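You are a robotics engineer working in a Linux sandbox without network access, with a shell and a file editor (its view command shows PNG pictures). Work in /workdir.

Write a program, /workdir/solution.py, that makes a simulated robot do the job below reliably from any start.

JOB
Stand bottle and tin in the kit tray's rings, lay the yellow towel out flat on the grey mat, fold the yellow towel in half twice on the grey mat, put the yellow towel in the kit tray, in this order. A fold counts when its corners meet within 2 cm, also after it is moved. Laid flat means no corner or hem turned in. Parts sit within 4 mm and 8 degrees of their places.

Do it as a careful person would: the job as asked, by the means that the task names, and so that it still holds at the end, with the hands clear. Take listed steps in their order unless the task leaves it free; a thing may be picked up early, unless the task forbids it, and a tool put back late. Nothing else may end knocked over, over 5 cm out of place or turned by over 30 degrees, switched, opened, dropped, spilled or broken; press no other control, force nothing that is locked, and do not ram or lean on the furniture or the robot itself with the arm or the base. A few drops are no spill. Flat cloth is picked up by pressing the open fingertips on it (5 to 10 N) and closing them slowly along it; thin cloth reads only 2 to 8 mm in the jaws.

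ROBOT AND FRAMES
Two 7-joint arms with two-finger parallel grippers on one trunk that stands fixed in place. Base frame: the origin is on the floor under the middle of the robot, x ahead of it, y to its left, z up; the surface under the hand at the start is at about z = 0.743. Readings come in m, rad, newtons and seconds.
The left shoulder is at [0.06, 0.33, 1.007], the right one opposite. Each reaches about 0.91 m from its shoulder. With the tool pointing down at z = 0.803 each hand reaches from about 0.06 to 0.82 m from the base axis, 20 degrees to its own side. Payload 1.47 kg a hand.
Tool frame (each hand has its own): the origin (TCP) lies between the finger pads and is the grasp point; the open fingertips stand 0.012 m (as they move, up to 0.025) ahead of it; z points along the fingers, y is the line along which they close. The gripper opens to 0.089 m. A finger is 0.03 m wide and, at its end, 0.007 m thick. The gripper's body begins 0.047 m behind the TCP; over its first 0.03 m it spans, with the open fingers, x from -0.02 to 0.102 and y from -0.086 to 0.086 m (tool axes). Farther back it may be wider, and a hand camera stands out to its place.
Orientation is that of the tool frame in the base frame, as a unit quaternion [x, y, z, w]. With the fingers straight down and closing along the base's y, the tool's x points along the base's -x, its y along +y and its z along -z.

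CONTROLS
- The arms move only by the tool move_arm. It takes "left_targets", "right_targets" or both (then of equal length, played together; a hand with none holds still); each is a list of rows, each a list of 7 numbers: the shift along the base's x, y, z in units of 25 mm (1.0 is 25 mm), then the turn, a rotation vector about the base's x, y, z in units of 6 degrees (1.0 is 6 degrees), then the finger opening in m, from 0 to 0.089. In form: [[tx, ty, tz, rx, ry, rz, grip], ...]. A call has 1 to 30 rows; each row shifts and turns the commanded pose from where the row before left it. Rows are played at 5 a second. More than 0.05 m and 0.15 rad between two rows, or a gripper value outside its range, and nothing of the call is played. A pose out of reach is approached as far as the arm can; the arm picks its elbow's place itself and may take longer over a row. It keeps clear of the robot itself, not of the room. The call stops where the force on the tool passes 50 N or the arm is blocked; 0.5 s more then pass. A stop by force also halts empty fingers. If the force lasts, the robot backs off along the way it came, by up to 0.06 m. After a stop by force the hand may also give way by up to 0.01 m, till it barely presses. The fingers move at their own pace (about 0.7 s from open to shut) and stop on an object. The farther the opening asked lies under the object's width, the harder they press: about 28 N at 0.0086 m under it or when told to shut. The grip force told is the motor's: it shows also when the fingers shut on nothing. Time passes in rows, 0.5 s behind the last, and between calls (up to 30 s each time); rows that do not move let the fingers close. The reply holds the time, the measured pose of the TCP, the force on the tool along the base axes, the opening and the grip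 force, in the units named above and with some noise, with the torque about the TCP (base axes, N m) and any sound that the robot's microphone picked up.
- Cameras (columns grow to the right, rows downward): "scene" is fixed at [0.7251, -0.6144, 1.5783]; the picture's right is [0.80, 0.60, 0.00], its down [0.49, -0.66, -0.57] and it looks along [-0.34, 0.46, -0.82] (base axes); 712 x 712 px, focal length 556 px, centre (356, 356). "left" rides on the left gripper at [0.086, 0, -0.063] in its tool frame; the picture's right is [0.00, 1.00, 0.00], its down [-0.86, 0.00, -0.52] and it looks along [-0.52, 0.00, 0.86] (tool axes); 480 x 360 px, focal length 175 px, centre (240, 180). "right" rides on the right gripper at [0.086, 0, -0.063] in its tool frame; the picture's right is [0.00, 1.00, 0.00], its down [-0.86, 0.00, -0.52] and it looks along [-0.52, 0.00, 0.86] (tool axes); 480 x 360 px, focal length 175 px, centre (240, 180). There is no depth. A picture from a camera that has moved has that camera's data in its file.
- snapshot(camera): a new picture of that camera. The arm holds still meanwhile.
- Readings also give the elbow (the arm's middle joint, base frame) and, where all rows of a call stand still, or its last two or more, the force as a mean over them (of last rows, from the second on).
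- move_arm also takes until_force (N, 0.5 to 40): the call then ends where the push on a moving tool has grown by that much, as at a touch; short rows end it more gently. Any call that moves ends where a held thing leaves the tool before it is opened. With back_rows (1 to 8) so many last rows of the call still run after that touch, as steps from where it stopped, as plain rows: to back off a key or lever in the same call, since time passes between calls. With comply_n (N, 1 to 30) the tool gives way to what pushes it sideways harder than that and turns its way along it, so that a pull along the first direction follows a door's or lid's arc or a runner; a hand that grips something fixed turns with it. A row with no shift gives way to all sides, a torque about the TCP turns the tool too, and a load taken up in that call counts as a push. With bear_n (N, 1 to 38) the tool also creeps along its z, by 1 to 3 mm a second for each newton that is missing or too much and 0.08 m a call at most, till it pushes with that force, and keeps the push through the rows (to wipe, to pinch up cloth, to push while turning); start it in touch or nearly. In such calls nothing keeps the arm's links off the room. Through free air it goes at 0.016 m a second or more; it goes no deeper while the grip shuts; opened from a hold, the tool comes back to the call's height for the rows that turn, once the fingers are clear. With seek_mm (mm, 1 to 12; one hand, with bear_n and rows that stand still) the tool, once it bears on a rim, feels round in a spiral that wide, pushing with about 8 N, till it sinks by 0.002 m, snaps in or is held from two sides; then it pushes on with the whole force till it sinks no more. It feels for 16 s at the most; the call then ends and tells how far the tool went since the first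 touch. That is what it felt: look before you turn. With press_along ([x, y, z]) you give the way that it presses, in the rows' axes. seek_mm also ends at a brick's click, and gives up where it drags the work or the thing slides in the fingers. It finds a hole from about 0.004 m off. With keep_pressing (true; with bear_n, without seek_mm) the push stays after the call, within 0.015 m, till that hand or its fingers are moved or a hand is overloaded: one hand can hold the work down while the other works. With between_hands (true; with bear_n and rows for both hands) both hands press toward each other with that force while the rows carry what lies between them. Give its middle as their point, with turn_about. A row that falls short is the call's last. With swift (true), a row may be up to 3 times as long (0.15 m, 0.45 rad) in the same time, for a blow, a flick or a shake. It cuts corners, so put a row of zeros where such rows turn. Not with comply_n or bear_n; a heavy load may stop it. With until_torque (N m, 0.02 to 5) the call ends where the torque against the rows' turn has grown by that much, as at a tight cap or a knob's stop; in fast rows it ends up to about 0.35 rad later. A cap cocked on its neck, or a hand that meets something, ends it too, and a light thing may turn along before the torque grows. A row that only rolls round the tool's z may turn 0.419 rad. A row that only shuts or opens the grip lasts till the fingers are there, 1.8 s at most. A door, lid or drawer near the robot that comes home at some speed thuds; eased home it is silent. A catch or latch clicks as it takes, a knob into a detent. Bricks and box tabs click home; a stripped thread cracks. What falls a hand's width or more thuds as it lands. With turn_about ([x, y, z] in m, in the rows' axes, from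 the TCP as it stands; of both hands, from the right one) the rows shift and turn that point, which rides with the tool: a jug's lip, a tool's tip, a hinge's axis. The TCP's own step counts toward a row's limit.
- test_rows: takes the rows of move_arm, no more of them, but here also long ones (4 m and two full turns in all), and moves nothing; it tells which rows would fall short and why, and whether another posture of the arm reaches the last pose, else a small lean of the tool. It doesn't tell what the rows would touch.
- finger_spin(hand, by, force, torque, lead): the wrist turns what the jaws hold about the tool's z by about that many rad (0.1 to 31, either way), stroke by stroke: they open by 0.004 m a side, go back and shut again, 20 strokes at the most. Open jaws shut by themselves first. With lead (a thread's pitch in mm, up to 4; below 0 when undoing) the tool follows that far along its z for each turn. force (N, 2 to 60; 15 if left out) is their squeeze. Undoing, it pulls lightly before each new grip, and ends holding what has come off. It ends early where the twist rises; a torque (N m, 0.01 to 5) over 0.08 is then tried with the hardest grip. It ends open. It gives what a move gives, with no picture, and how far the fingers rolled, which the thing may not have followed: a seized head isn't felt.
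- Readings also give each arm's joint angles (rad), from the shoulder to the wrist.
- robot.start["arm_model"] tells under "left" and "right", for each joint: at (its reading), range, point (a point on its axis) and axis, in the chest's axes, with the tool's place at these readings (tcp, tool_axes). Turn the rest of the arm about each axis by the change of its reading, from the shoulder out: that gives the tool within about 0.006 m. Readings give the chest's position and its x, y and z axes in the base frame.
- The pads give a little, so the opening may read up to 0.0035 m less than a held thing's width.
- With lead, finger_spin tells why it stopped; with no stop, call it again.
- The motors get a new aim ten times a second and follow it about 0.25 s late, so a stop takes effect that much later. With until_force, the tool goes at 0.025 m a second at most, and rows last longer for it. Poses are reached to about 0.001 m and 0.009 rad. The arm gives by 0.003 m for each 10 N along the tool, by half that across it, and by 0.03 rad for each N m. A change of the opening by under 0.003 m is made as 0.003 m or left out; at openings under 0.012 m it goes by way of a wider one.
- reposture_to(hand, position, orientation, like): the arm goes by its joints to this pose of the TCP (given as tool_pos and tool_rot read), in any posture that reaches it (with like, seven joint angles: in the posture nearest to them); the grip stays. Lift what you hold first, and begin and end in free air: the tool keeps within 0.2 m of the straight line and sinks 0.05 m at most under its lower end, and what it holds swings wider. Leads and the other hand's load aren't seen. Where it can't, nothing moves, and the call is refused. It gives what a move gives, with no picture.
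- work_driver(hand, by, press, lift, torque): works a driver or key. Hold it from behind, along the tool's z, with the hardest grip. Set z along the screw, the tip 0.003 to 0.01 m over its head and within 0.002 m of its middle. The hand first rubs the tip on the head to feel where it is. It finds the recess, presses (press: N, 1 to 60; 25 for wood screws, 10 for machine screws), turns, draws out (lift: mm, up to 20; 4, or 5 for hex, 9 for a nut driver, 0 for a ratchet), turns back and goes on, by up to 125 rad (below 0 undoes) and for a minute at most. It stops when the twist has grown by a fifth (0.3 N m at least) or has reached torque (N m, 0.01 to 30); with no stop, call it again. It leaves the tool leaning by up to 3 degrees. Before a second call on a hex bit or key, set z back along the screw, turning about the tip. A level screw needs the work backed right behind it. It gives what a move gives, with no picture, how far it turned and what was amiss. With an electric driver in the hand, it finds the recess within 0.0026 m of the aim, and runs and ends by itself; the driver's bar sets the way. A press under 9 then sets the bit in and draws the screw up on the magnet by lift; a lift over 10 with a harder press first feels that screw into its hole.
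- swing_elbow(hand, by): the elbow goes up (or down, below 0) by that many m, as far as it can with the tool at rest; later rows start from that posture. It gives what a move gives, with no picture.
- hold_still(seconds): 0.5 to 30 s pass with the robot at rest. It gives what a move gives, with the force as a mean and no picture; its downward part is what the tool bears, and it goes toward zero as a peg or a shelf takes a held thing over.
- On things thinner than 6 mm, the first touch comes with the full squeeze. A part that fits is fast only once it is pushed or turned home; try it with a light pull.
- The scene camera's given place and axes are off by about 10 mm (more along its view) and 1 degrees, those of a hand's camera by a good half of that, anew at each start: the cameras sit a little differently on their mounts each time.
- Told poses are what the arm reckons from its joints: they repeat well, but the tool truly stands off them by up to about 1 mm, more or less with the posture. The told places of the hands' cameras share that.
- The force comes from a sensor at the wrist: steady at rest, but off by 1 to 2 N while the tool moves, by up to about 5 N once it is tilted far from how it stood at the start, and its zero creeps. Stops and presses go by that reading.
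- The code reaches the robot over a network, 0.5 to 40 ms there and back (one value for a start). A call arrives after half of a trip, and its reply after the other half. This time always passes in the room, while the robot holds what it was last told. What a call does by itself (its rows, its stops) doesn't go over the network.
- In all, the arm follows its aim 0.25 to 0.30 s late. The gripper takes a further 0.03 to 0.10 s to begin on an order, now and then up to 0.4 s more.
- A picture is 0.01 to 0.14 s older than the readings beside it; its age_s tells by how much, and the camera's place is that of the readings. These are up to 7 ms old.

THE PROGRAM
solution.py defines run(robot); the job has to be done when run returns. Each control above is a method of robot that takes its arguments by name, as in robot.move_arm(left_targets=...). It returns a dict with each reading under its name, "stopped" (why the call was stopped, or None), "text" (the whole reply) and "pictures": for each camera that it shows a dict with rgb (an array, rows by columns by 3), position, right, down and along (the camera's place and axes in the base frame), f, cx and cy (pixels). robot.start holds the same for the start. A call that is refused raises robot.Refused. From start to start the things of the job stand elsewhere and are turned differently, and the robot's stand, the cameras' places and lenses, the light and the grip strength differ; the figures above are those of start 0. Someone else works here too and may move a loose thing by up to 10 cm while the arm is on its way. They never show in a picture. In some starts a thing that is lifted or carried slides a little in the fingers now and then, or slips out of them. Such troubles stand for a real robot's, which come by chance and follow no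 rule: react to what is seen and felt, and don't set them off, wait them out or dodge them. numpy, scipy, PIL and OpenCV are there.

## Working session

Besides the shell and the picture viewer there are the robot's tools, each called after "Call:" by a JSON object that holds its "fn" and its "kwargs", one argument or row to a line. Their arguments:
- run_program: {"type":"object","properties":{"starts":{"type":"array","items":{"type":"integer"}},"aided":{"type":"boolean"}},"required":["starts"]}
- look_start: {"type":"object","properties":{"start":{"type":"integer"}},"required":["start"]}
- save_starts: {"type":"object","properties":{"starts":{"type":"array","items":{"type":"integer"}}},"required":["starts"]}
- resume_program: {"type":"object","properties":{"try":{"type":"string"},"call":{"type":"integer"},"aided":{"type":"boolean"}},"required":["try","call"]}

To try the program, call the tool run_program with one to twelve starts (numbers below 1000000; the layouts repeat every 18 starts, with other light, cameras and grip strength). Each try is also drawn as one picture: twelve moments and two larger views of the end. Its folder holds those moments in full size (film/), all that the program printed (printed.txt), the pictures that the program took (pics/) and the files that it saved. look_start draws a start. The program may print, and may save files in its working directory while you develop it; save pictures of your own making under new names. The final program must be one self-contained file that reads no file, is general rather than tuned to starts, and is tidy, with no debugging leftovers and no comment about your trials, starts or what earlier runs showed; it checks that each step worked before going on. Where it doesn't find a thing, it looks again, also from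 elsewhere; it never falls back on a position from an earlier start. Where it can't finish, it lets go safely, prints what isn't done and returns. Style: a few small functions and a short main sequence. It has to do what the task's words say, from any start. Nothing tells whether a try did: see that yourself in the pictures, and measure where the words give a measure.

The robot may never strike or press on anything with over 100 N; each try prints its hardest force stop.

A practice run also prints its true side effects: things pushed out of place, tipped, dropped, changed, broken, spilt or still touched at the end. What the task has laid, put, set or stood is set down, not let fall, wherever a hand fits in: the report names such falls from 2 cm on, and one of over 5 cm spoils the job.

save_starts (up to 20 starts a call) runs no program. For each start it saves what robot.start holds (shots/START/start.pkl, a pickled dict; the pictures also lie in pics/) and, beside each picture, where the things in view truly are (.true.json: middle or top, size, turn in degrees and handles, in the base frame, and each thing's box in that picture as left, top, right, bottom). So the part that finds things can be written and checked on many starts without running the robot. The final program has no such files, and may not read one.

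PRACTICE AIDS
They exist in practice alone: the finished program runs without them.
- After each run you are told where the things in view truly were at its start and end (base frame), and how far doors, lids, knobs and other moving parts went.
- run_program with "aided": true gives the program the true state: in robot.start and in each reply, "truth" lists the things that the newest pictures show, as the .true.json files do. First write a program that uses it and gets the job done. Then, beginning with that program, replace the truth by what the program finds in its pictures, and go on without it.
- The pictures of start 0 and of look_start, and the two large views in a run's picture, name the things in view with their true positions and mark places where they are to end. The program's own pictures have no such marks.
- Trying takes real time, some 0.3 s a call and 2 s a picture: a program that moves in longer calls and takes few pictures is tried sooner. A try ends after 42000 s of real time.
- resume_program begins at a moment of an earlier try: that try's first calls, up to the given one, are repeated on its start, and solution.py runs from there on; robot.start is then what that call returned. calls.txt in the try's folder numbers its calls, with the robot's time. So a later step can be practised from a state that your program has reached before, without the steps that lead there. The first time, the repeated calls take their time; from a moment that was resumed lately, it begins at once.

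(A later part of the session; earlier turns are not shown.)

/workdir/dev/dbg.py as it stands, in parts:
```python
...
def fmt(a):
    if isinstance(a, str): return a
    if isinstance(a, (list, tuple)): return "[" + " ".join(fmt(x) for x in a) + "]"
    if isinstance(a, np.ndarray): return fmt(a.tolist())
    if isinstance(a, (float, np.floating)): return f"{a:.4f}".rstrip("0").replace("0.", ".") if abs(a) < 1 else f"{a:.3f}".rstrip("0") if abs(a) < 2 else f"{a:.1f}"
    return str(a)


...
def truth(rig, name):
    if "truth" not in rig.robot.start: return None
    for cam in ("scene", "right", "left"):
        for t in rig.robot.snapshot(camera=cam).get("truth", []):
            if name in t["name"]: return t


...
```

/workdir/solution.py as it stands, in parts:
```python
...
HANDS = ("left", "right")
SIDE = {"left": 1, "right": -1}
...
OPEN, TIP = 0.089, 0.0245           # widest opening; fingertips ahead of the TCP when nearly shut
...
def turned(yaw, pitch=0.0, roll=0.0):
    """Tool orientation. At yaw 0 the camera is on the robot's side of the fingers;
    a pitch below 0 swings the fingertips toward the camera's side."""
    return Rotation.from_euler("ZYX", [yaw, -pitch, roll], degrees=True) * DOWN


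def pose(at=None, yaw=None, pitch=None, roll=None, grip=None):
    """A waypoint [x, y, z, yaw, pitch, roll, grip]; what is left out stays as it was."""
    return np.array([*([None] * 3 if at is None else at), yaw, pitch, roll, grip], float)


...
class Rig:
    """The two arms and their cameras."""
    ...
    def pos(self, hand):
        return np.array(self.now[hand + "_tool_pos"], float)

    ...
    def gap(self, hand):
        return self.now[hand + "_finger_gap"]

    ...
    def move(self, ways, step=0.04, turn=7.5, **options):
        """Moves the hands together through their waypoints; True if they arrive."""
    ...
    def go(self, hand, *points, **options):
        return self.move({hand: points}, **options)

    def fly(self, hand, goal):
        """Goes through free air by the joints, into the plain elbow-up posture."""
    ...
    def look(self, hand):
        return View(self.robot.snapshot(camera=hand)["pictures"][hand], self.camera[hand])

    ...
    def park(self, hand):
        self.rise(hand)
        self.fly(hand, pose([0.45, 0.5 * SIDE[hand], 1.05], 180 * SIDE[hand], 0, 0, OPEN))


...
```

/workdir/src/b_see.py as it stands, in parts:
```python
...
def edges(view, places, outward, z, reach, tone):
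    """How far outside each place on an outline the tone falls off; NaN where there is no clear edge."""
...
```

```bash
cd /workdir && cat dev/base.py dev/e10.py dev/e11.py dev/e9.py dev/data.py dev/zoom.py dev/last.sh dev/sheet.py; ls runs
```

```text
import time
import numpy as np
import cv2
from scipy.spatial.transform import Rotation as Rot

DOWN = Rot.from_quat([0, 1, 0, 0])
HANDS = ("left", "right")


def tool(yaw=0.0, pitch=0.0, roll=0.0):
    """fingers down; pitch>0 leans the fingertips away from the camera side; yaw about base z (deg)"""
    return Rot.from_euler("z", yaw, degrees=True) * Rot.from_euler("y", -pitch, degrees=True) * Rot.from_euler("x", roll, degrees=True) * DOWN


class Bot:
    def __init__(self, robot):
        self.r = robot
        self.s = robot.start
        self.truth = robot.start.get("truth")
        self.grip = {h: min(0.089, self.s[h + "_finger_gap"] if self.s[h + "_finger_gap"] > 0.012 else 0.0) for h in HANDS}

    def pos(self, h):
        return np.array(self.s[h + "_tool_pos"], float)

    def rot(self, h):
        return Rot.from_quat(self.s[h + "_tool_rot"])

    def call(self, name, **kw):
        self.s = getattr(self.r, name)(**kw)
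        if self.s.get("stopped"):
            if "as much as was asked;" not in self.s["stopped"]: print("  stopped:", self.s["stopped"][:150])
        return self.s

    def snap(self, cam):
        out = self.r.snapshot(camera=cam)
        self.truth = out.get("truth", getattr(self, "truth", None))
        return out["pictures"][cam]

    def path(self, ways, step=0.04, turn=0.12, **kw):
        """ways: {hand: [(pos, rot, grip), ...]} equal length"""
        cur = {h: (self.pos(h), self.rot(h), self.grip[h]) for h in ways}
        rows = {h: [] for h in ways}
        for i in range(len(next(iter(ways.values())))):
            n = 1
            tg = {}
            for h in ways:
                p, r, g = ways[h][i]
                p = cur[h][0] if p is None else np.array(p, float)
                r = cur[h][1] if r is None else r
                g = cur[h][2] if g is None else g
                tg[h] = (p, r, g)
                n = max(n, int(np.ceil(np.linalg.norm(p - cur[h][0]) / step)), int(np.ceil((r * cur[h][1].inv()).magnitude() / turn)))
            for h in ways:
                p, r, g = tg[h]
                d = (p - cur[h][0]) / n / 0.025
                w = np.degrees((r * cur[h][1].inv()).as_rotvec()) / n / 6
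                rows[h] += [[*map(float, d), *map(float, w), float(g)] for _ in range(n)]
                cur[h] = tg[h]
        for h in ways:
            self.grip[h] = cur[h][2]
        N = len(next(iter(rows.values())))
        for a in range(0, N, 30):
            self.call("move_arm", **{h + "_targets": rows[h][a:a + 30] for h in ways}, **kw)
            if self.s.get("stopped"):
                break
        return self.s

    def go(self, h, p=None, r=None, g=None, **kw):
        return self.path({h: [(p, r, g)]}, **kw)

    def show(self, tag="", hands=HANDS):
        s = self.s
        print(tag, "t", s["time_s"], *[f"| {h[0]} {np.round(s[h+'_tool_pos'],3).tolist()} F{s[h+'_wrist_force']} gap {s[h+'_finger_gap']} {s[h+'_finger_force']}".replace(", "," ") for h in hands])

    def thing(self, name):
        for t in self.truth or []:
            if t["name"] == name:
                return t

    def towel(self, cam="scene"):
        self.snap(cam)
        t = self.thing("yellow towel")
        if t: print("   towel", t["own_corners"], t["lies_open"], t["top_z"])
        return t

    def still(self, grips, **kw):
        rows = {h + "_targets": [[0, 0, 0, 0, 0, 0, float(g)] for g in gs] for h, gs in grips.items()}
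        for h, gs in grips.items():
            self.grip[h] = float(gs[-1])
        return self.call("move_arm", **rows, **kw)

    def pinch(self, h, xy, rot, g=0.04, n=7, z=0.743, step=0.009):
        self.go(h, [xy[0], xy[1], z + 0.045], rot, g)
        self.go(h, [xy[0], xy[1], z + 0.015], until_force=3, step=0.004)
        self.still({h: [g] * 2 + list(np.arange(g - step, 0.011, -step)) + [0]}, bear_n=n)
        self.show("shut", [h])

    def pinch2(self, spec, g=0.04, n=7, z=0.743, keep=None):
        """spec: hand -> (xy of jaws' middle, rot); keep: hand -> xy shift during closing"""
        self.path({h: [([p[0], p[1], z + 0.06], r, g)] for h, (p, r) in spec.items()})
        self.path({h: [([p[0], p[1], z + 0.028], r, g)] for h, (p, r) in spec.items()}, step=0.016)
        self.still({h: [g] * 6 for h in spec}, bear_n=n)
        self.show("press", spec)
        gs = list(np.arange(g - 0.009, 0.011, -0.009)) + [0]
        rows = {}
        for h in spec:
            sh = np.zeros(2) if not keep else np.array(keep[h]) / g / 0.025
            rows[h + "_targets"] = [[*map(float, sh * (a - c)), 0, 0, 0, 0, float(c)] for a, c in zip([g] + gs, gs)]
            self.grip[h] = 0.0
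        self.call("move_arm", **rows, bear_n=n)
        self.show("shut", spec)


def arc(p,q,H,end=0.012):
    return [(p+(q-p)*u,0.768+dz) for u,dz in ((0.03,0.27*H),(0.15,0.68*H),(0.35,0.95*H),(0.55,H),(0.75,0.77*H),(0.92,0.36*H),(1,end))]


def spread(t):
    c=np.array(t["own_corners"])
    print("     pair mm", {f"{i}{j}": int(1000*np.linalg.norm(c[i]-c[j])) for i in range(4) for j in range(i) if np.linalg.norm(c[i]-c[j])<0.1})


def edge_pinch(b, h, edge, inward, R, G=0.03, out=0.012, n=8, roll=0.0, z=0.744, step=0.005, share=1.0):
    """inner finger G inside the edge point, outer finger `out` outside; roll>0 lowers the outer finger"""
    u = np.array([*inward, 0.0]); g = G + out
    r = Rot.from_rotvec(np.cross(u, [0, 0, 1]) * np.radians(roll)) * R
    tip = np.array([*edge, z]) + u * (G - g / 2)
    tcp = tip - r.apply([0, 0, 0.0245])
    b.go(h, tcp + [0, 0, 0.035], r, g)
    b.go(h, tcp + [0, 0, 0.004], r, g, step=0.016)
    b.still({h: [g] * 6}, bear_n=n)
    tq = b.s[h + "_ft_torque"]; zz = b.pos(h)[2]
    gs = list(np.arange(g - step, 0.011, -step)) + [0, 0]
    rows = [[*map(float, u * share * (a - c) / 2 / 0.025), 0, 0, 0, float(c)] for a, c in zip([g] + gs, gs)]
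    b.grip[h] = 0.0
    b.call("move_arm", **{h + "_targets": rows}, bear_n=n)
    print(f"  pinch {h} G{G} n{n} roll{roll} z {zz:.4f} tq {tq} -> z {b.pos(h)[2]:.4f} F {b.s[h+'_wrist_force']} gap {b.s[h+'_finger_gap']} f {b.s[h+'_finger_force']}")


def ground(pic, uv, z):
    d = np.array(pic["along"]) + (uv[0] - pic["cx"]) / pic["f"] * np.array(pic["right"]) + (uv[1] - pic["cy"]) / pic["f"] * np.array(pic["down"])
    return np.array(pic["position"]) + d * (z - pic["position"][2]) / d[2]


def tcp_for(tip, r):
    return np.array(tip, float) - r.apply([0, 0, 0.0245])
def run(robot):
    robot.start = robot.hold_still(seconds=0.5)
    b = Bot(robot)
    t=b.towel(); c=np.array(t["own_corners"])[:,:2]
    y=c[:,1].mean(); xe=0.326; xs=0.470
    b.path({"left":[([0.35,0.2,0.95],tool(135),0.04),([0.35,0.1,0.9],tool(0),0.04),([xe+0.03,y,0.82],tool(0),0.04)],
            "right":[([0.5,-0.1,0.9],tool(-180),0.04),(None,None,None),([xs+0.02,y,0.85],tool(-180),0.04)]},turn=0.14)
    b.go("left",[xe+0.03,y,0.774],step=0.016)
    b.still({"left":[0.04]*4},bear_n=4)
    b.call("move_arm",left_targets=[[0.1,0,0,0,0,0,0.04]]*4+[[0,0,0,0,0,0,0.04]],bear_n=4)
    b.show("dragged",["left"]); b.towel()
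    R={"left":tool(0,8),"right":tool(-180,0)}
    b.go("left",b.pos("left")+[0,0,0.02]); b.towel(); b.snap("left")
    P={"left":tcp_for([xe+0.013,y,0.746],R["left"]),"right":tcp_for([xs-0.010,y,0.746],R["right"])}
    b.path({h:[(P[h]+[0,0,0.02],R[h],0.04)] for h in HANDS})
    b.path({h:[(P[h]+[0,0,0.003],R[h],0.04)] for h in HANDS},step=0.016)
    b.still({h:[0.04]*6 for h in HANDS},bear_n=7)
    b.show("press"); b.snap("left")
    b.still({h:[0.031,0.022,0.013,0] for h in HANDS},bear_n=7)
    b.show("shut"); b.towel(); b.snap("left")
    b.path({h:[(P[h]+[0,dy,dz],R[h],None) for dy,dz in ((0,0.08),(0.03,0.157),(0.06,0.157))] for h in HANDS},step=0.03)
    b.show("up"); b.towel(); b.snap("left")
    b.path({h:[(P[h]+[0,dy,dz],R[h],None) for dy,dz in ((0.04,0.13),(-0.04,0.062),(-0.08,0.022),(-0.105,0.009))] for h in HANDS},step=0.025)
    b.show("down"); b.towel()
    b.still({"left":[0.05],"right":[0.05]})
    b.path({"left":[(b.pos("left")+[0,0,0.08],None,None),([0.35,0.3,1.0],None,0.089)],"right":[(b.pos("right")+[0,0,0.08],None,None),([0.40,y-0.05,0.87],tool(-180,-10),0.089)]})
    spread(b.towel()); b.snap("right")
def run(robot):
    robot.start = robot.hold_still(seconds=0.5)
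    b = Bot(robot)
    y=-0.0925; xe=0.326; xs=0.470
    b.path({"left":[([0.35,0.2,0.95],tool(135),0.04),([0.35,0.1,0.9],tool(0),0.04),([xe+0.03,y,0.82],tool(0),0.04)],
            "right":[([0.5,-0.1,0.9],tool(-180),0.04),(None,None,None),([xs+0.02,y,0.85],tool(-180),0.04)]},turn=0.14)
    print(b.s["text"])
    b.go("left",[xe+0.03,y,0.80],step=0.016)
    print(b.s["text"])
    for h in HANDS: print([j["range"] for j in robot.start.get("arm_model",{}).get(h,{}).get("joints",[])])
def run(robot):
    robot.start = robot.hold_still(seconds=0.5)
    b = Bot(robot)
    t=b.towel(); c=np.array(t["own_corners"])[:,:2]
    R={"left":tool(270),"right":tool(-270)}
    pl=(c[0]+c[3])/2+[-0.006,-0.012]; pr=(c[1]+c[2])/2+[-0.006,0.016]
    b.pinch2({"left":(pl,R["left"]),"right":(pr,R["right"])},g=0.04)
    P={"left":pl,"right":pr}
    b.path({h:[([*P[h],0.85],R[h],None),([P[h][0]-0.02,P[h][1],0.925],R[h],None),([P[h][0]-0.04,P[h][1],0.925],R[h],None)] for h in HANDS},step=0.03)
    b.path({h:[([P[h][0]+dx+0.04,P[h][1],z],R[h],None) for dx,z in ((-0.06,0.90),(0.02,0.83),(0.06,0.79),(0.085,0.775))] for h in HANDS},step=0.025)
    b.still({"left":[0.06],"right":[0.06]})
    b.path({"left":[([pl[0]+0.125,pl[1],0.86],None,None),([0.35,0.2,0.95],tool(135),0.089),([0.35,0.2,0.95],tool(0),0.089)],"right":[([pr[0]+0.125,pr[1],0.86],None,None),([0.45,-0.095,0.9],tool(-180,-10),0.089),(None,None,None)]},turn=0.14)
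    spread(b.towel()); b.snap("right")
import json,glob,os,numpy as np
from PIL import Image
def load(f):
    p=json.load(open(f[:-4]+'.json')); p['rgb']=np.array(Image.open(f).convert('RGB')); p['file']=f
    for k in ('position','right','down','along'): p[k]=np.array(p[k])
    return p
def pics(d,hand): return [load(f) for f in sorted(glob.glob(f'{d}/pics/*_{hand}.png'))]
def survey(i):
    d=f'/workdir/runs/025_start{i}' if os.path.exists(f'/workdir/runs/025_start{i}') else f'/workdir/runs/024_start{i}'
    return {h:pics(d,h) for h in ('left','right')}
def true(i):
    T={}
    for f in glob.glob(f'/workdir/shots/{i}/pics/*.true.json'):
        for t in json.load(open(f))['things']: T[t['name']+('T' if 'top' in t else '')]=t
    return T
def sheet(ims,cols,out='/tmp/a.png'):
    h=max(i.shape[0] for i in ims); w=max(i.shape[1] for i in ims)
    S=np.zeros((h*((len(ims)+cols-1)//cols),w*cols,3),np.uint8)
    for k,i in enumerate(ims):
        if i.ndim==2: i=np.dstack([i]*3)
        S[(k//cols)*h:(k//cols)*h+i.shape[0],(k%cols)*w:(k%cols)*w+i.shape[1]]=i
    Image.fromarray(S).save(out)
import sys,glob,os
from PIL import Image, ImageDraw
# zoom.py cols width x0 y0 x1 y1 [n_last] : crops hand pictures of last run
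d=sorted(glob.glob('/workdir/runs/*'))[-1]
cols,w=int(sys.argv[1]),int(sys.argv[2]); box=tuple(map(int,sys.argv[3:7]))
fs=[f for f in sorted(glob.glob(d+'/pics/*.png')) if 'scene' not in f and '/000' not in f]
if len(sys.argv)>7: fs=fs[-int(sys.argv[7]):]
h=w*(box[3]-box[1])//(box[2]-box[0])
S=Image.new("RGB",(cols*w,h*((len(fs)+cols-1)//cols)))
for i,f in enumerate(fs):
    S.paste(Image.open(f).crop(box).resize((w,h),Image.BICUBIC),((i%cols)*w,(i//cols)*h))
    ImageDraw.Draw(S).text(((i%cols)*w+3,(i//cols)*h+3),os.path.basename(f),fill=(255,0,255))
S.save('/tmp/a.png'); print(d, open(d+'/calls.txt').read().strip().split('\n')[-1])
#!/bin/bash
# last.sh cols width [pattern]
d=$(ls -d /workdir/runs/* | tail -1); cd $d/pics; date; echo $d
python3 /workdir/dev/sheet.py /tmp/a.png $1 $2 $(ls *.png | grep -v ^000 | grep -E "${3:-png}")
import sys
from PIL import Image, ImageDraw
# usage: sheet.py out cols width files...
out, cols, w = sys.argv[1], int(sys.argv[2]), int(sys.argv[3])
fs = sys.argv[4:]
ims = [Image.open(f).convert("RGB") for f in fs]
ims = [im.resize((w, int(im.height * w / im.width)), Image.LANCZOS) for im in ims]
rows = [ims[i:i + cols] for i in range(0, len(ims), cols)]
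H = sum(max(i.height for i in r) for r in rows)
S = Image.new("RGB", (cols * w, H))
y = 0; k = 0
for r in rows:
    for j, im in enumerate(r):
        S.paste(im, (j * w, y)); ImageDraw.Draw(S).text((j * w + 3, y + 3), fs[k].split("/")[-1], fill=(255, 0, 255)); k += 1
    y += max(i.height for i in r)
S.save(out)
002_start5
003_start0
004_start0
005_start0
006_start0
007_start0
008_start0
009_start0
010_start0
011_start0
012_start0
013_start0
014_start0
015_start0
016_start0
017_start0
018_start0
019_start0
020_start0
021_start0
022_start0
023_start0
024_start0
024_start1
024_start2
024_start3
024_start4
024_start5
024_start6
024_start7
024_start8
025_start10
025_start11
025_start12
025_start13
025_start14
025_start15
025_start16
025_start17
025_start3
025_start7
025_start9
026_start0
026_start13
026_start3
```

View /workdir/start0/pics/000_scene.png

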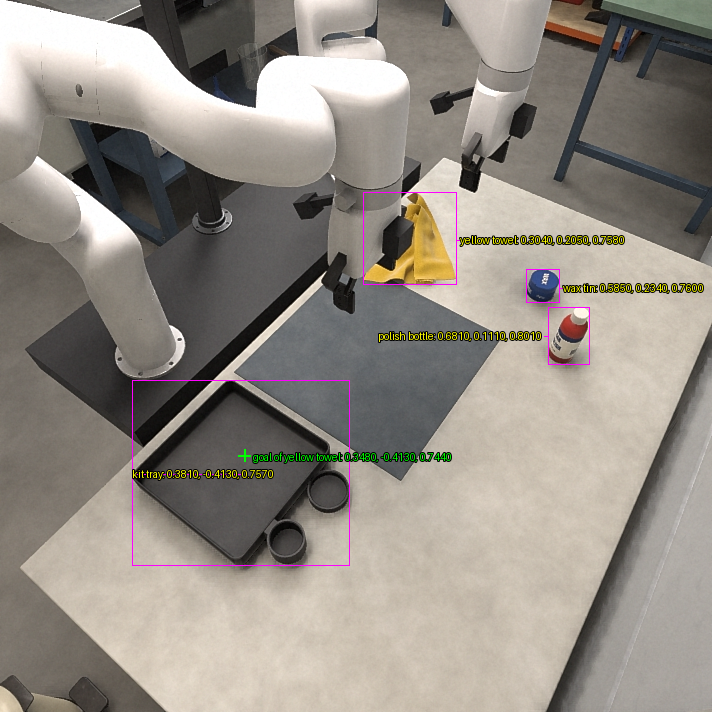

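```bash
cd /workdir && cat > dev/ex.py <<'EOF'


def resume(robot, yaws=None):
    s = dict(robot.hold_still(seconds=0.5))
    s["pictures"] = {h: robot.snapshot(camera=h)["pictures"][h] for h in HANDS}
    s["truth"] = []
    robot.start = s
    rig = Rig(robot)
    for h in HANDS:
        rig.yaw[h] = np.degrees(s[h + "_joint angles"][6]) * SIDE[h] + 180 * SIDE[h]
        rig.grip[h] = min(OPEN, rig.gap(h)) if rig.gap(h) > 0.012 else 0.0
    return rig


def corners(rig, tag=""):
    t = truth(rig, "yellow towel")
    c = np.array(t["own_corners"])
    pairs = {f"{i}{j}": int(1000 * np.linalg.norm(c[i] - c[j])) for i in range(4) for j in range(i) if np.linalg.norm(c[i] - c[j]) < 0.1}
    print(tag, fmt(c), t["lies_open"], t["top_z"], pairs)
    return c


def say(rig, tag="", hands=HANDS):
    s = rig.now
    print(tag, "t", s["time_s"], *[f"| {h[0]} {fmt(s[h+'_tool_pos'])} F{fmt(s[h+'_wrist_force'])} gap {s[h+'_finger_gap']} {s[h+'_finger_force']}" for h in hands])


def tip_pose(xy, z, yaw, pitch=0.0, grip=None, roll=0.0):
    return pose(np.array([*xy, z]) - turned(yaw, pitch, roll).apply([0, 0, TIP]), yaw, pitch, roll, grip)


def still(rig, grips, **options):
    rig.now = rig.robot.move_arm(**{h + "_targets": [[0] * 6 + [float(g)] for g in gs] for h, gs in grips.items()}, **options)
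    for h, gs in grips.items():
        rig.grip[h] = gs[-1]


def up(dx=0, dy=0, dz=0):
    return np.array([dx, dy, dz, 0, 0, 0, 0.0])
EOF
cat > dev/mx.sh <<'EOF'
#!/bin/bash
cd /workdir; cat src/[a-y]_*.py dev/dbg.py dev/ex.py dev/$1.py > solution.py; python3 -m py_compile solution.py; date
EOF
chmod +x dev/mx.sh
cat > dev/x1.py <<'EOF'
def run(robot):
    rig = resume(robot)
    c = corners(rig)[:, :2]
    y = c[:, 1].mean(); xe = 0.326; xs = 0.470
    rig.park("right")
    rig.fly("left", tip_pose([xe + 0.02, y], 0.85, 0, 0, OPEN)); rig.look("left")
    rig.go("left", tip_pose([xe + 0.035, y], 0.755, 0, 0, 0.04))
    still(rig, {"left": [0.04] * 5}, bear_n=4)
    rig.now = robot.move_arm(left_targets=[[0.1, 0, 0, 0, 0, 0, 0.04]] * 4 + [[0] * 6 + [0.04]], bear_n=4)
    say(rig, "dragged", ["left"]); corners(rig)
    rig.go("left", tip_pose([xe + 0.02, y], 0.77, 0, 0), tip_pose([xe + 0.02, y], 0.85, 0, 0, OPEN)); rig.look("left"); corners(rig)
    P = {"left": tip_pose([xe + 0.013, y], 0.746, 0, 8, 0.04), "right": tip_pose([xs - 0.010, y], 0.746, -180, 8, 0.04)}
    rig.go("left", P["left"] + up(dz=0.02))
    rig.fly("right", P["right"] + up(dx=0.08, dz=0.12))
    rig.go("right", P["right"] + up(dz=0.02))
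    rig.move({h: [P[h] + up(dz=0.003)] for h in HANDS}, step=0.016)
    still(rig, {h: [0.04] * 6 for h in HANDS}, bear_n=7)
    say(rig, "press"); rig.look("left")
    still(rig, {h: [0.031, 0.022, 0.013, 0, 0] for h in HANDS}, bear_n=7)
    say(rig, "shut"); corners(rig); rig.look("left")
    for h in HANDS: P[h][6] = 0
    rig.move({h: [P[h] + up(0, dy, dz) for dy, dz in ((0, 0.08), (0.03, 0.157), (0.06, 0.157))] for h in HANDS}, step=0.03)
    say(rig, "up"); corners(rig); rig.look("left")
    rig.move({h: [P[h] + up(0, dy, dz) for dy, dz in ((0.04, 0.13), (-0.04, 0.062), (-0.08, 0.022), (-0.105, 0.009))] for h in HANDS}, step=0.025)
    say(rig, "down"); corners(rig)
    still(rig, {h: [0.05] for h in HANDS})
    rig.move({h: [pose(rig.pos(h) + [0, 0, 0.08])] for h in HANDS})
    rig.park("left")
    rig.go("right", pose([0.40, y - 0.05, 0.87], -180, -10, 0, OPEN))
    corners(rig, "end"); rig.look("right")
EOF
dev/mx.sh x1
```

```text
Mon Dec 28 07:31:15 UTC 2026
```

Call:
{"fn": "resume_program", "kwargs": {
  "try": "017_start0",
  "call": 54,
  "aided": true
}}

```text
start 0: the program ran to its end; ended at 126 s after 40 calls; force stops 0; side effects: none; picture: runs/027_start0/film.png
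truly, at the start (base frame, m): polish bottle middle [0.681, 0.111, 0.801], turned -45.0 degrees; wax tin middle [0.585, 0.234, 0.76], turned -76.0 degrees; yellow towel middle [0.304, 0.205, 0.758], its own corners [[0.215, 0.309, 0.759], [0.288, 0.253, 0.741], [0.276, 0.049, 0.744], [0.428, 0.167, 0.741]], 32% lying open; grey mat top [0.395, -0.095, 0.743], turned -90.0 degrees; kit tray top [0.348, -0.413, 0.744], turned -90.0 degrees; kit tray middle [0.381, -0.413, 0.757], turned -90.0 degrees
truly, at the end (base frame, m): polish bottle middle [0.681, 0.111, 0.801], turned -45.0 degrees; wax tin middle [0.585, 0.234, 0.76], turned -76.0 degrees; yellow towel middle [0.408, -0.128, 0.754], its own corners [[0.335, -0.067, 0.744], [0.334, -0.078, 0.746], [0.371, -0.077, 0.744], [0.372, -0.045, 0.752]], 28% lying open; grey mat top [0.395, -0.095, 0.743], turned -90.0 degrees; kit tray top [0.348, -0.413, 0.744], turned -90.0 degrees; kit tray middle [0.381, -0.413, 0.757], turned -90.0 degrees
 [[.328 .059 .744] [.326 -.236 .747] [.327 -.243 .75] [.332 .05 .744]] 0.51 0.753 {'21': 7, '30': 9}
dragged t 95.5 | l [.3705 -.0937 .7695] F[-1.8 .2 3.7] gap 0.0399 0.1
 [[.329 .057 .744] [.328 -.234 .748] [.327 -.243 .751] [.332 .05 .744]] 0.5 0.754 {'21': 9, '30': 7}
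 [[.329 .057 .744] [.328 -.234 .748] [.327 -.243 .751] [.332 .05 .744]] 0.5 0.753 {'21': 9, '30': 7}
press t 105.3 | l [.3363 -.0932 .7706] F[-2.2 1.7 6.7] gap 0.0405 1.3 | r [.4633 -.0927 .7687] F[-2.5 -1.4 7.0] gap 0.0408 0.9
shut t 112.3 | l [.3376 -.0936 .7712] F[-.7 1.5 7.0] gap 0.0032 3.4 | r [.4643 -.0914 .7694] F[-1. .1 7.0] gap 0.0044 6.4
 [[.323 .038 .744] [.331 -.222 .745] [.335 -.24 .753] [.336 .049 .747]] 0.48 0.761 {'21': 20, '30': 17}
up t 114.3 | l [.3342 -.0314 .9237] F[.4 -.2 -.3] gap 0.0024 27.9 | r [.463 -.0341 .9244] F[. .5 .] gap 0.0024 27.9
 [[.328 .004 .769] [.343 -.04 .768] [.371 -.081 .744] [.37 -.032 .744]] 0.12 0.913 {'10': 46, '20': 98, '21': 55, '30': 60, '31': 36, '32': 49}
down t 117.2 | l [.3356 -.1977 .7798] F[.1 -.2 .6] gap 0.0024 28.2 | r [.4629 -.1961 .7801] F[-.5 2.8 3.8] gap 0.0032 28.3
 [[.335 -.067 .744] [.334 -.078 .745] [.371 -.077 .744] [.372 -.046 .753]] 0.26 0.776 {'10': 11, '20': 37, '21': 37, '30': 43, '31': 50, '32': 32}
end [[.335 -.067 .744] [.334 -.078 .746] [.371 -.077 .744] [.372 -.045 .752]] 0.28 0.774 {'10': 11, '20': 37, '21': 37, '30': 43, '31': 50, '32': 33}
```

```bash
cd /workdir && cat runs/027_start0/log.txt; python3 dev/zoom.py 3 480 0 0 480 360
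```

```text
   !! 120.9 left hand  : row 2 (row 2: the arm would meet the other arm; short by 0.019 m and 0.0 rad)
/workdir/runs/027_start0 94 126.3 s snapshot
```

View /tmp/a.png

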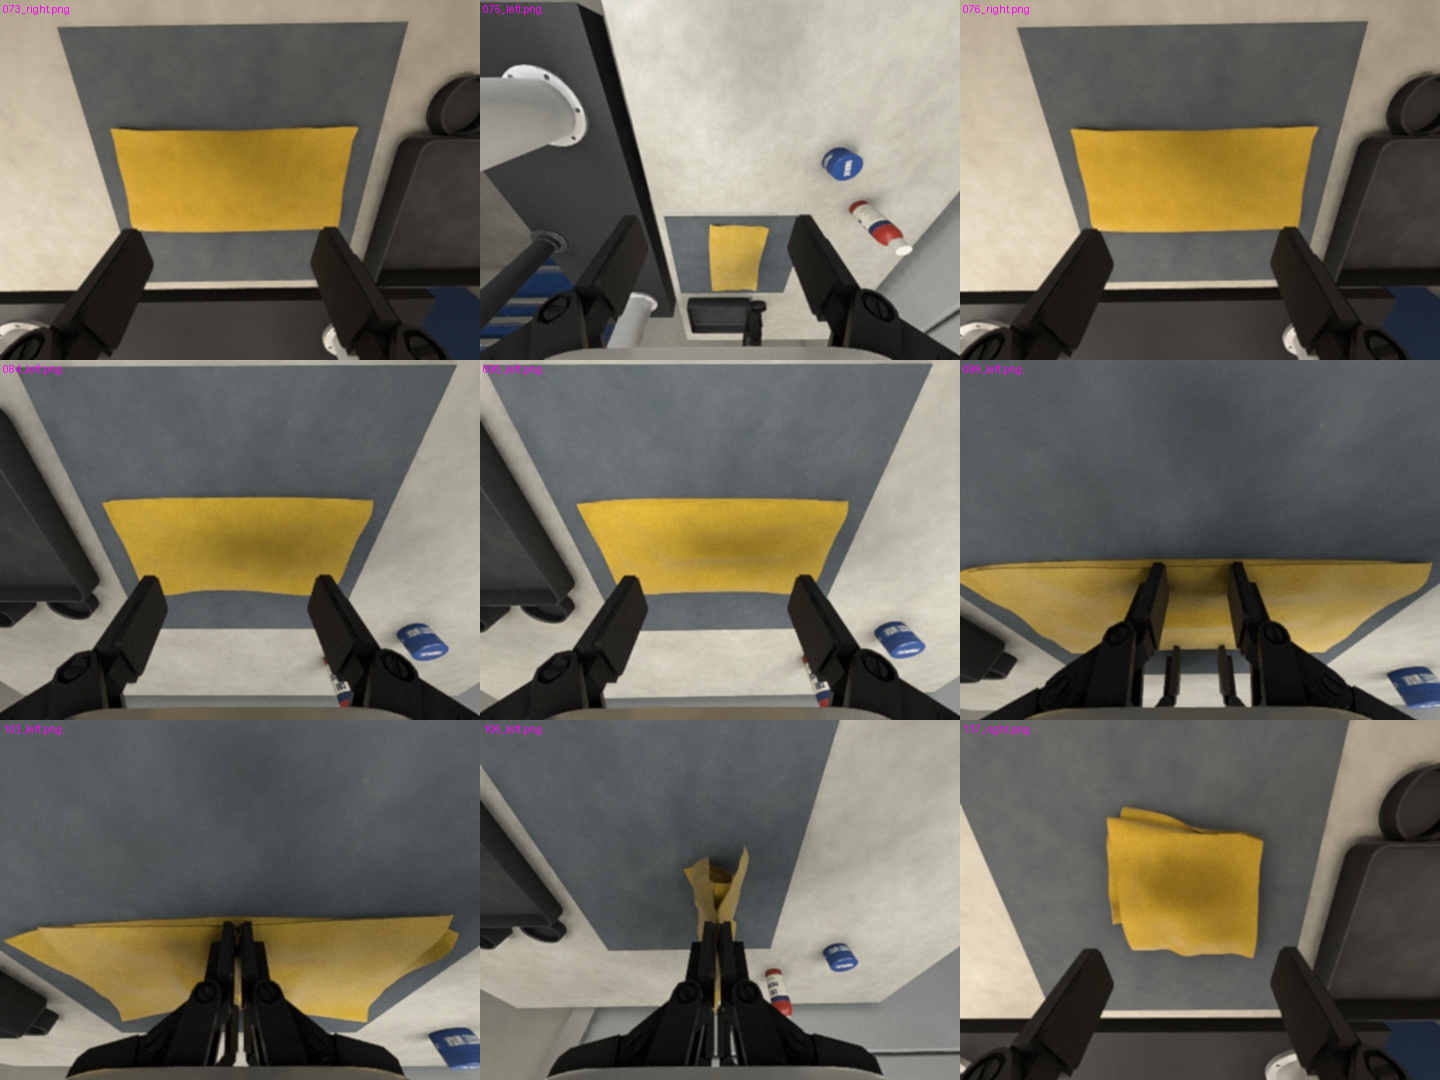

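```bash
cd /workdir && cat > dev/x2.py <<'EOF'
def run(robot):
    rig = resume(robot)
    c = corners(rig)[:, :2]
    y = c[:, 1].mean(); xe = 0.322; xs = 0.470
    R = tip_pose([xs - 0.012, y], 0.746, -180, 0, 0.08)
    rig.go("right", R + up(dz=0.03))
    rig.fly("left", tip_pose([xe - 0.03, y], 0.79, 0, 12, OPEN))
    rig.go("right", R + up(dz=0.003), step=0.016)
    still(rig, {"right": [0.08] * 5}, bear_n=6)
    still(rig, {"right": [*np.arange(0.071, 0.011, -0.009), 0, 0]}, bear_n=6)
    say(rig, "shut"); corners(rig); rig.look("left")
    R[6] = 0
    for dz in (0.02, 0.04, 0.06):
        rig.go("right", R + up(dz=dz), step=0.01)
        say(rig, "up", ["right"]); corners(rig); rig.look("left")
EOF
dev/mx.sh x2
```

```text
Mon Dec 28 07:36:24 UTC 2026
```

Call:
{"fn": "resume_program", "kwargs": {
  "try": "017_start0",
  "call": 54,
  "aided": true
}}

```text
start 0: the program ran to its end; ended at 98 s after 21 calls; force stops 0; side effects: polishing towel is still touched; picture: runs/028_start0/film.png
truly, at the start (base frame, m): polish bottle middle [0.681, 0.111, 0.801], turned -45.0 degrees; wax tin middle [0.585, 0.234, 0.76], turned -76.0 degrees; yellow towel middle [0.304, 0.205, 0.758], its own corners [[0.215, 0.309, 0.759], [0.288, 0.253, 0.741], [0.276, 0.049, 0.744], [0.428, 0.167, 0.741]], 32% lying open; grey mat top [0.395, -0.095, 0.743], turned -90.0 degrees; kit tray top [0.348, -0.413, 0.744], turned -90.0 degrees; kit tray middle [0.381, -0.413, 0.757], turned -90.0 degrees
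truly, at the end (base frame, m): polish bottle middle [0.681, 0.111, 0.801], turned -45.0 degrees; wax tin middle [0.585, 0.234, 0.76], turned -76.0 degrees; yellow towel middle [0.415, -0.091, 0.766], its own corners [[0.369, 0.034, 0.75], [0.356, -0.187, 0.746], [0.357, -0.231, 0.753], [0.364, 0.036, 0.744]], 40% lying open; grey mat top [0.395, -0.095, 0.743], turned -90.0 degrees; kit tray top [0.348, -0.413, 0.744], turned -90.0 degrees; kit tray middle [0.381, -0.413, 0.757], turned -90.0 degrees
 [[.328 .059 .744] [.326 -.236 .747] [.327 -.243 .75] [.332 .05 .744]] 0.51 0.753 {'21': 7, '30': 9}
shut t 94.5 | l [.2866 -.0923 .8143] F[.2 -.3 .3] gap 0.0884 0.1 | r [.4593 -.0911 .7698] F[-.6 . 6.9] gap 0.0032 27.9
 [[.355 .049 .751] [.342 -.205 .746] [.337 -.238 .754] [.349 .049 .744]] 0.44 0.79 {'21': 34, '30': 9}
up t 95.7 | r [.4567 -.0941 .7866] F[. -.3 .1] gap 0.0032 28.1
 [[.358 .049 .751] [.342 -.204 .746] [.338 -.239 .754] [.352 .049 .744]] 0.45 0.788 {'21': 36, '30': 9}
up t 96.9 | r [.458 -.0926 .8112] F[-.2 -.2 -.3] gap 0.0032 27.6
 [[.362 .042 .75] [.346 -.194 .746] [.345 -.237 .753] [.357 .044 .744]] 0.43 0.811 {'21': 43, '30': 8}
up t 97.9 | r [.4583 -.0923 .8307] F[-.2 . .] gap 0.0032 28.3
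 [[.369 .034 .75] [.356 -.186 .746] [.357 -.231 .753] [.364 .036 .744]] 0.4 0.83 {'21': 45, '30': 8}
```

```bash
cd /workdir && cat runs/028_start0/log.txt; python3 dev/zoom.py 2 640 40 100 440 340 4
```

```text
/workdir/runs/028_start0 75 97.9 s snapshot
```

View /tmp/a.png

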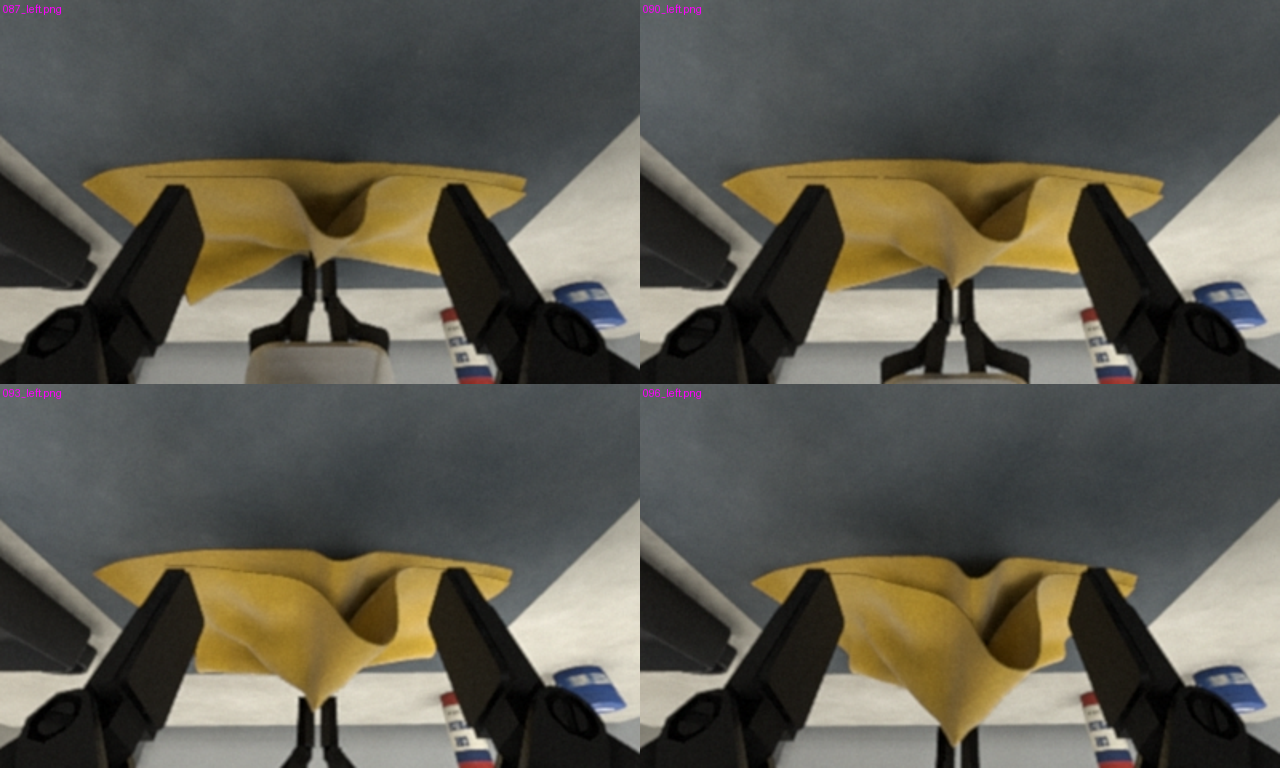

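```bash
cd /workdir && head -c 900 runs/026_start0/log.txt
```

```text
mat [.3957 -.095] .1129 {'name': 'grey mat', 'top': [0.395, -0.095, 0.743], 'size': [0.36, 0.36], 'yaw': -90.0} [[.0019 .0042 .0016 .0007 .0027 .0004] [.0064 .0008 .0125 .0071 -.0017 .009]]
pick left bottle [.6809 .1121] [.6817 .1113] -.
  again [.6825 .1112] [true [.681 .111] .74 0]
  gripped .0432 15.8 [true [.681 .111] .74 0]
  via [.4987 -.0069] .1288
  set down [.0006 .0004 .0002] [.5 -.3 .2] [true [.315 -.125] .743 0]
pick left tin [.5843 .2344] [.5854 .2349] -.
  again [.5845 .235] [true [.585 .234] .74 0]
  gripped .0541 17.0 [true [.585 .235] .74 0]
  via [.5355 .085] .1333
  set down [-.0002 -.0009 .0001] [.4 -.1 .3] [true [.485 -.066] .743 0]
tray [.3506 -.4128 .] [[.496 -.4566] [.4948 -.359]] [[.75 .4] [.2667 .6667]]
pick right tin [.4856 -.0648] [.485 -.0652] -.
  again [.4843 -.0664] [true [.485 -.066] .743 0]
  gripped .0541 16.2 [true [.485 -.066] .743 0]
ring [.4948 -.35
```

```bash
cd /workdir && cat >> dev/ex.py <<'EOF'


def known0(rig):
    rig.camera["left"].error = np.array([.0019, .0042, .0016, .0007, .0027, .0004])
    rig.camera["right"].error = np.array([.0064, .0008, .0125, .0071, -.0017, .009])
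EOF
cat > dev/x3.py <<'EOF'
def run(robot):
    rig = resume(robot); known0(rig)
    c = corners(rig)[:, :2]
    y = c[:, 1].mean(); xe = 0.322; xs = 0.470
    R = tip_pose([xs - 0.012, y], 0.746, -180, 0, 0.04)
    rig.go("right", R + up(dz=0.03))
    rig.fly("left", tip_pose([xe - 0.03, y], 0.79, 0, 12, OPEN))
    def edge():
        ys = y + np.array([-0.03, -0.015, 0, 0.015, 0.03])
        e = xe - edges(rig.look("left"), np.c_[np.full(5, xe), ys], np.array([[-1.0, 0]]), 0.7445, 0.025, yellowness)
        print("edge", fmt(e)); return np.median(e)
    edge()
    rig.go("right", R + up(dz=0.003), step=0.016)
    still(rig, {"right": [0.04] * 5}, bear_n=6)
    still(rig, {"right": [0.031, 0.022, 0.013, 0, 0]}, bear_n=6)
    say(rig, "shut"); corners(rig); edge()
    R[6] = 0
    for dz in (0.02, 0.04):
        rig.go("right", R + up(dz=dz), step=0.01)
        say(rig, "up", ["right"]); corners(rig); e = edge()
    L = tip_pose([e - 0.015 + 0.008, y], 0.7445, 0, 0, 0.04)
    rig.go("left", L + up(dz=0.02), L + up(dz=0.003), step=0.016)
    still(rig, {"left": [0.04] * 5}, bear_n=7)
    say(rig, "press"); rig.look("left")
    still(rig, {"left": [0.031, 0.022, 0.013, 0, 0]}, bear_n=7)
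    say(rig, "shut"); corners(rig); rig.look("left")
EOF
dev/mx.sh x3
```

```text
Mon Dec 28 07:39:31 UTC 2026
```

Call:
{"fn": "resume_program", "kwargs": {
  "try": "017_start0",
  "call": 54,
  "aided": true
}}

```text
start 0: the program ran to its end; ended at 105 s after 25 calls; force stops 0; side effects: polishing towel is still touched; picture: runs/029_start0/film.png
truly, at the start (base frame, m): polish bottle middle [0.681, 0.111, 0.801], turned -45.0 degrees; wax tin middle [0.585, 0.234, 0.76], turned -76.0 degrees; yellow towel middle [0.304, 0.205, 0.758], its own corners [[0.215, 0.309, 0.759], [0.288, 0.253, 0.741], [0.276, 0.049, 0.744], [0.428, 0.167, 0.741]], 32% lying open; grey mat top [0.395, -0.095, 0.743], turned -90.0 degrees; kit tray top [0.348, -0.413, 0.744], turned -90.0 degrees; kit tray middle [0.381, -0.413, 0.757], turned -90.0 degrees
truly, at the end (base frame, m): polish bottle middle [0.681, 0.111, 0.801], turned -45.0 degrees; wax tin middle [0.585, 0.234, 0.76], turned -76.0 degrees; yellow towel middle [0.404, -0.092, 0.752], its own corners [[0.337, 0.041, 0.748], [0.345, -0.224, 0.746], [0.344, -0.236, 0.751], [0.34, 0.046, 0.746]], 46% lying open; grey mat top [0.395, -0.095, 0.743], turned -90.0 degrees; kit tray top [0.348, -0.413, 0.744], turned -90.0 degrees; kit tray middle [0.381, -0.413, 0.757], turned -90.0 degrees
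 [[.328 .059 .744] [.326 -.236 .747] [.327 -.243 .75] [.332 .05 .744]] 0.51 0.753 {'21': 7, '30': 9}
edge [.3257 .3258 .326 .3256 .3256]
shut t 97.0 | l [.2868 -.0925 .8142] F[.3 -.4 -.2] gap 0.0884 0.0 | r [.4593 -.0909 .7694] F[.5 .5 5.5] gap 0.0036 3.6
 [[.336 .054 .748] [.341 -.231 .747] [.339 -.242 .75] [.336 .051 .744]] 0.48 0.758 {'21': 11, '30': 5}
edge [.329 .3273 .3261 .3258 .3253]
up t 98.2 | r [.4567 -.0938 .7876] F[. -.7 .5] gap 0.002 27.4
 [[.338 .051 .75] [.341 -.231 .747] [.339 -.242 .75] [.336 .051 .744]] 0.47 0.776 {'21': 11, '30': 6}
edge [.3288 .3276 .3264 .3268 .3256]
up t 99.3 | r [.4577 -.0926 .8103] F[-.5 -.3 -.1] gap 0.002 28.1
 [[.342 .046 .749] [.346 -.226 .747] [.344 -.237 .751] [.34 .047 .744]] 0.46 0.798 {'21': 11, '30': 5}
edge [.334 .3337 .3375 .3456 .3399]
press t 102.5 | l [.3185 -.0924 .7822] F[.1 -.1 .6] gap 0.0396 0.0 | r [.4574 -.0929 .81] F[.1 -.1 .] gap 0.002 27.5
shut t 105.4 | l [.3195 -.0932 .7691] F[-1.2 1.8 7.4] gap 0.002 28.4 | r [.4571 -.0929 .81] F[-.6 -.1 -.2] gap 0.002 27.7
 [[.337 .041 .748] [.345 -.224 .746] [.344 -.236 .751] [.34 .046 .746]] 0.46 0.797 {'21': 13, '30': 6}
```

```bash
cd /workdir && cat runs/029_start0/log.txt; python3 dev/zoom.py 2 560 40 120 440 320 6
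```

```text
   !! 100.9 left hand  : row 4 (row 4: the arm would meet the other arm; short by 0.013 m and 0.052 rad)
/workdir/runs/029_start0 79 105.4 s snapshot
```

View /tmp/a.png

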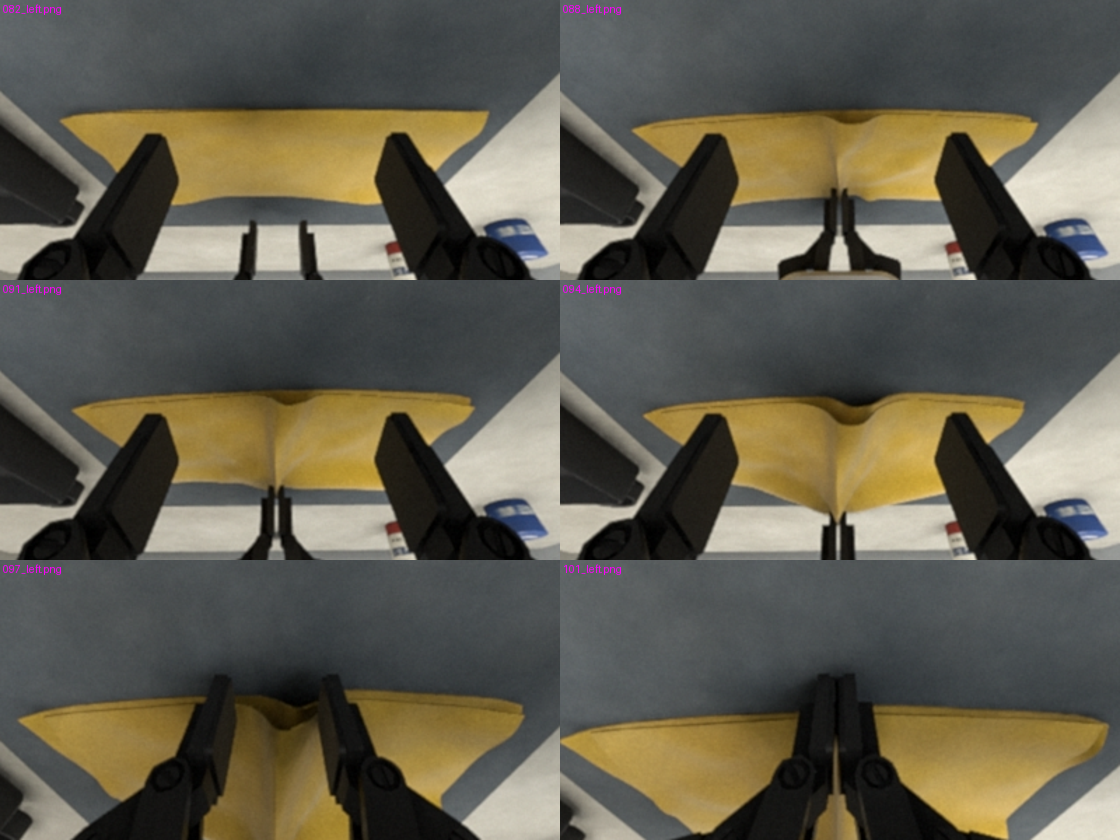

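```bash
cd /workdir && cat runs/029_start0/calls.txt | tail -26 | head -16; cat > dev/x4.py <<'EOF'
def run(robot):
    rig = resume(robot); known0(rig)
    c = corners(rig)[:, :2]
    y = -0.0925; xe = 0.322; xs = 0.470
    rig.go("left", tip_pose([xe - 0.05, y], 0.77, 0, 25, OPEN))
    for dx, dz, p in ((0, 0.02, 20), (0, 0.04, 20), (-0.005, 0.06, 20), (-0.01, 0.08, 20), (-0.02, 0.10, 20), (-0.03, 0.12, 20)):
        rig.go("right", tip_pose([xs - 0.012 + dx, y], 0.746 + dz, -180, p, 0), step=0.01, turn=4)
        corners(rig); rig.look("left")
EOF
dev/mx.sh x4
```

```text
54 79.9 s snapshot
55 80.9 s hold_still
56 80.9 s snapshot
57 81.0 s snapshot
58 81.0 s snapshot
59 82.1 s move_arm
60 86.8 s reposture_to
61 87.6 s move_arm
62 87.6 s snapshot
63 88.5 s move_arm
64 90.1 s move_arm
65 97.0 s move_arm
66 97.0 s snapshot
67 97.0 s snapshot
68 98.2 s move_arm
69 98.2 s snapshot
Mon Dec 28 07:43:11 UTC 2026
```

Call:
{"fn": "resume_program", "kwargs": {
  "try": "029_start0",
  "call": 65,
  "aided": true
}}

```text
start 0: the program ran to its end; ended at 107 s after 23 calls; force stops 0; side effects: polishing towel is still touched; picture: runs/030_start0/film.png
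truly, at the start (base frame, m): polish bottle middle [0.681, 0.111, 0.801], turned -45.0 degrees; wax tin middle [0.585, 0.234, 0.76], turned -76.0 degrees; yellow towel middle [0.304, 0.205, 0.758], its own corners [[0.215, 0.309, 0.759], [0.288, 0.253, 0.741], [0.276, 0.049, 0.744], [0.428, 0.167, 0.741]], 32% lying open; grey mat top [0.395, -0.095, 0.743], turned -90.0 degrees; kit tray top [0.348, -0.413, 0.744], turned -90.0 degrees; kit tray middle [0.381, -0.413, 0.757], turned -90.0 degrees
truly, at the end (base frame, m): polish bottle middle [0.681, 0.111, 0.801], turned -45.0 degrees; wax tin middle [0.585, 0.234, 0.76], turned -76.0 degrees; yellow towel middle [0.401, -0.092, 0.792], its own corners [[0.371, 0.022, 0.746], [0.356, -0.184, 0.744], [0.372, -0.215, 0.764], [0.375, 0.029, 0.744]], 25% lying open; grey mat top [0.395, -0.095, 0.743], turned -90.0 degrees; kit tray top [0.348, -0.413, 0.744], turned -90.0 degrees; kit tray middle [0.381, -0.413, 0.757], turned -90.0 degrees
 [[.336 .054 .748] [.341 -.231 .747] [.339 -.242 .75] [.336 .051 .744]] 0.48 0.758 {'21': 11, '30': 5}
 [[.338 .047 .749] [.34 -.229 .746] [.339 -.241 .751] [.337 .05 .745]] 0.47 0.784 {'21': 13, '30': 5}
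 [[.341 .042 .75] [.343 -.219 .746] [.342 -.24 .751] [.342 .049 .746]] 0.46 0.806 {'21': 21, '30': 8}
 [[.348 .039 .749] [.346 -.214 .746] [.346 -.239 .752] [.349 .046 .746]] 0.42 0.825 {'21': 25, '30': 7}
 [[.355 .035 .749] [.35 -.21 .747] [.352 -.234 .759] [.357 .042 .746]] 0.38 0.842 {'21': 26, '30': 7}
 [[.363 .032 .747] [.356 -.204 .748] [.36 -.226 .763] [.365 .039 .744]] 0.32 0.862 {'21': 26, '30': 7}
 [[.371 .022 .746] [.356 -.184 .744] [.372 -.215 .764] [.375 .029 .744]] 0.25 0.882 {'21': 40, '30': 8}
```

```bash
cd /workdir && cat runs/030_start0/log.txt; python3 dev/zoom.py 3 480 90 120 390 340 6
```

```text
/workdir/runs/030_start0 88 106.7 s snapshot
```

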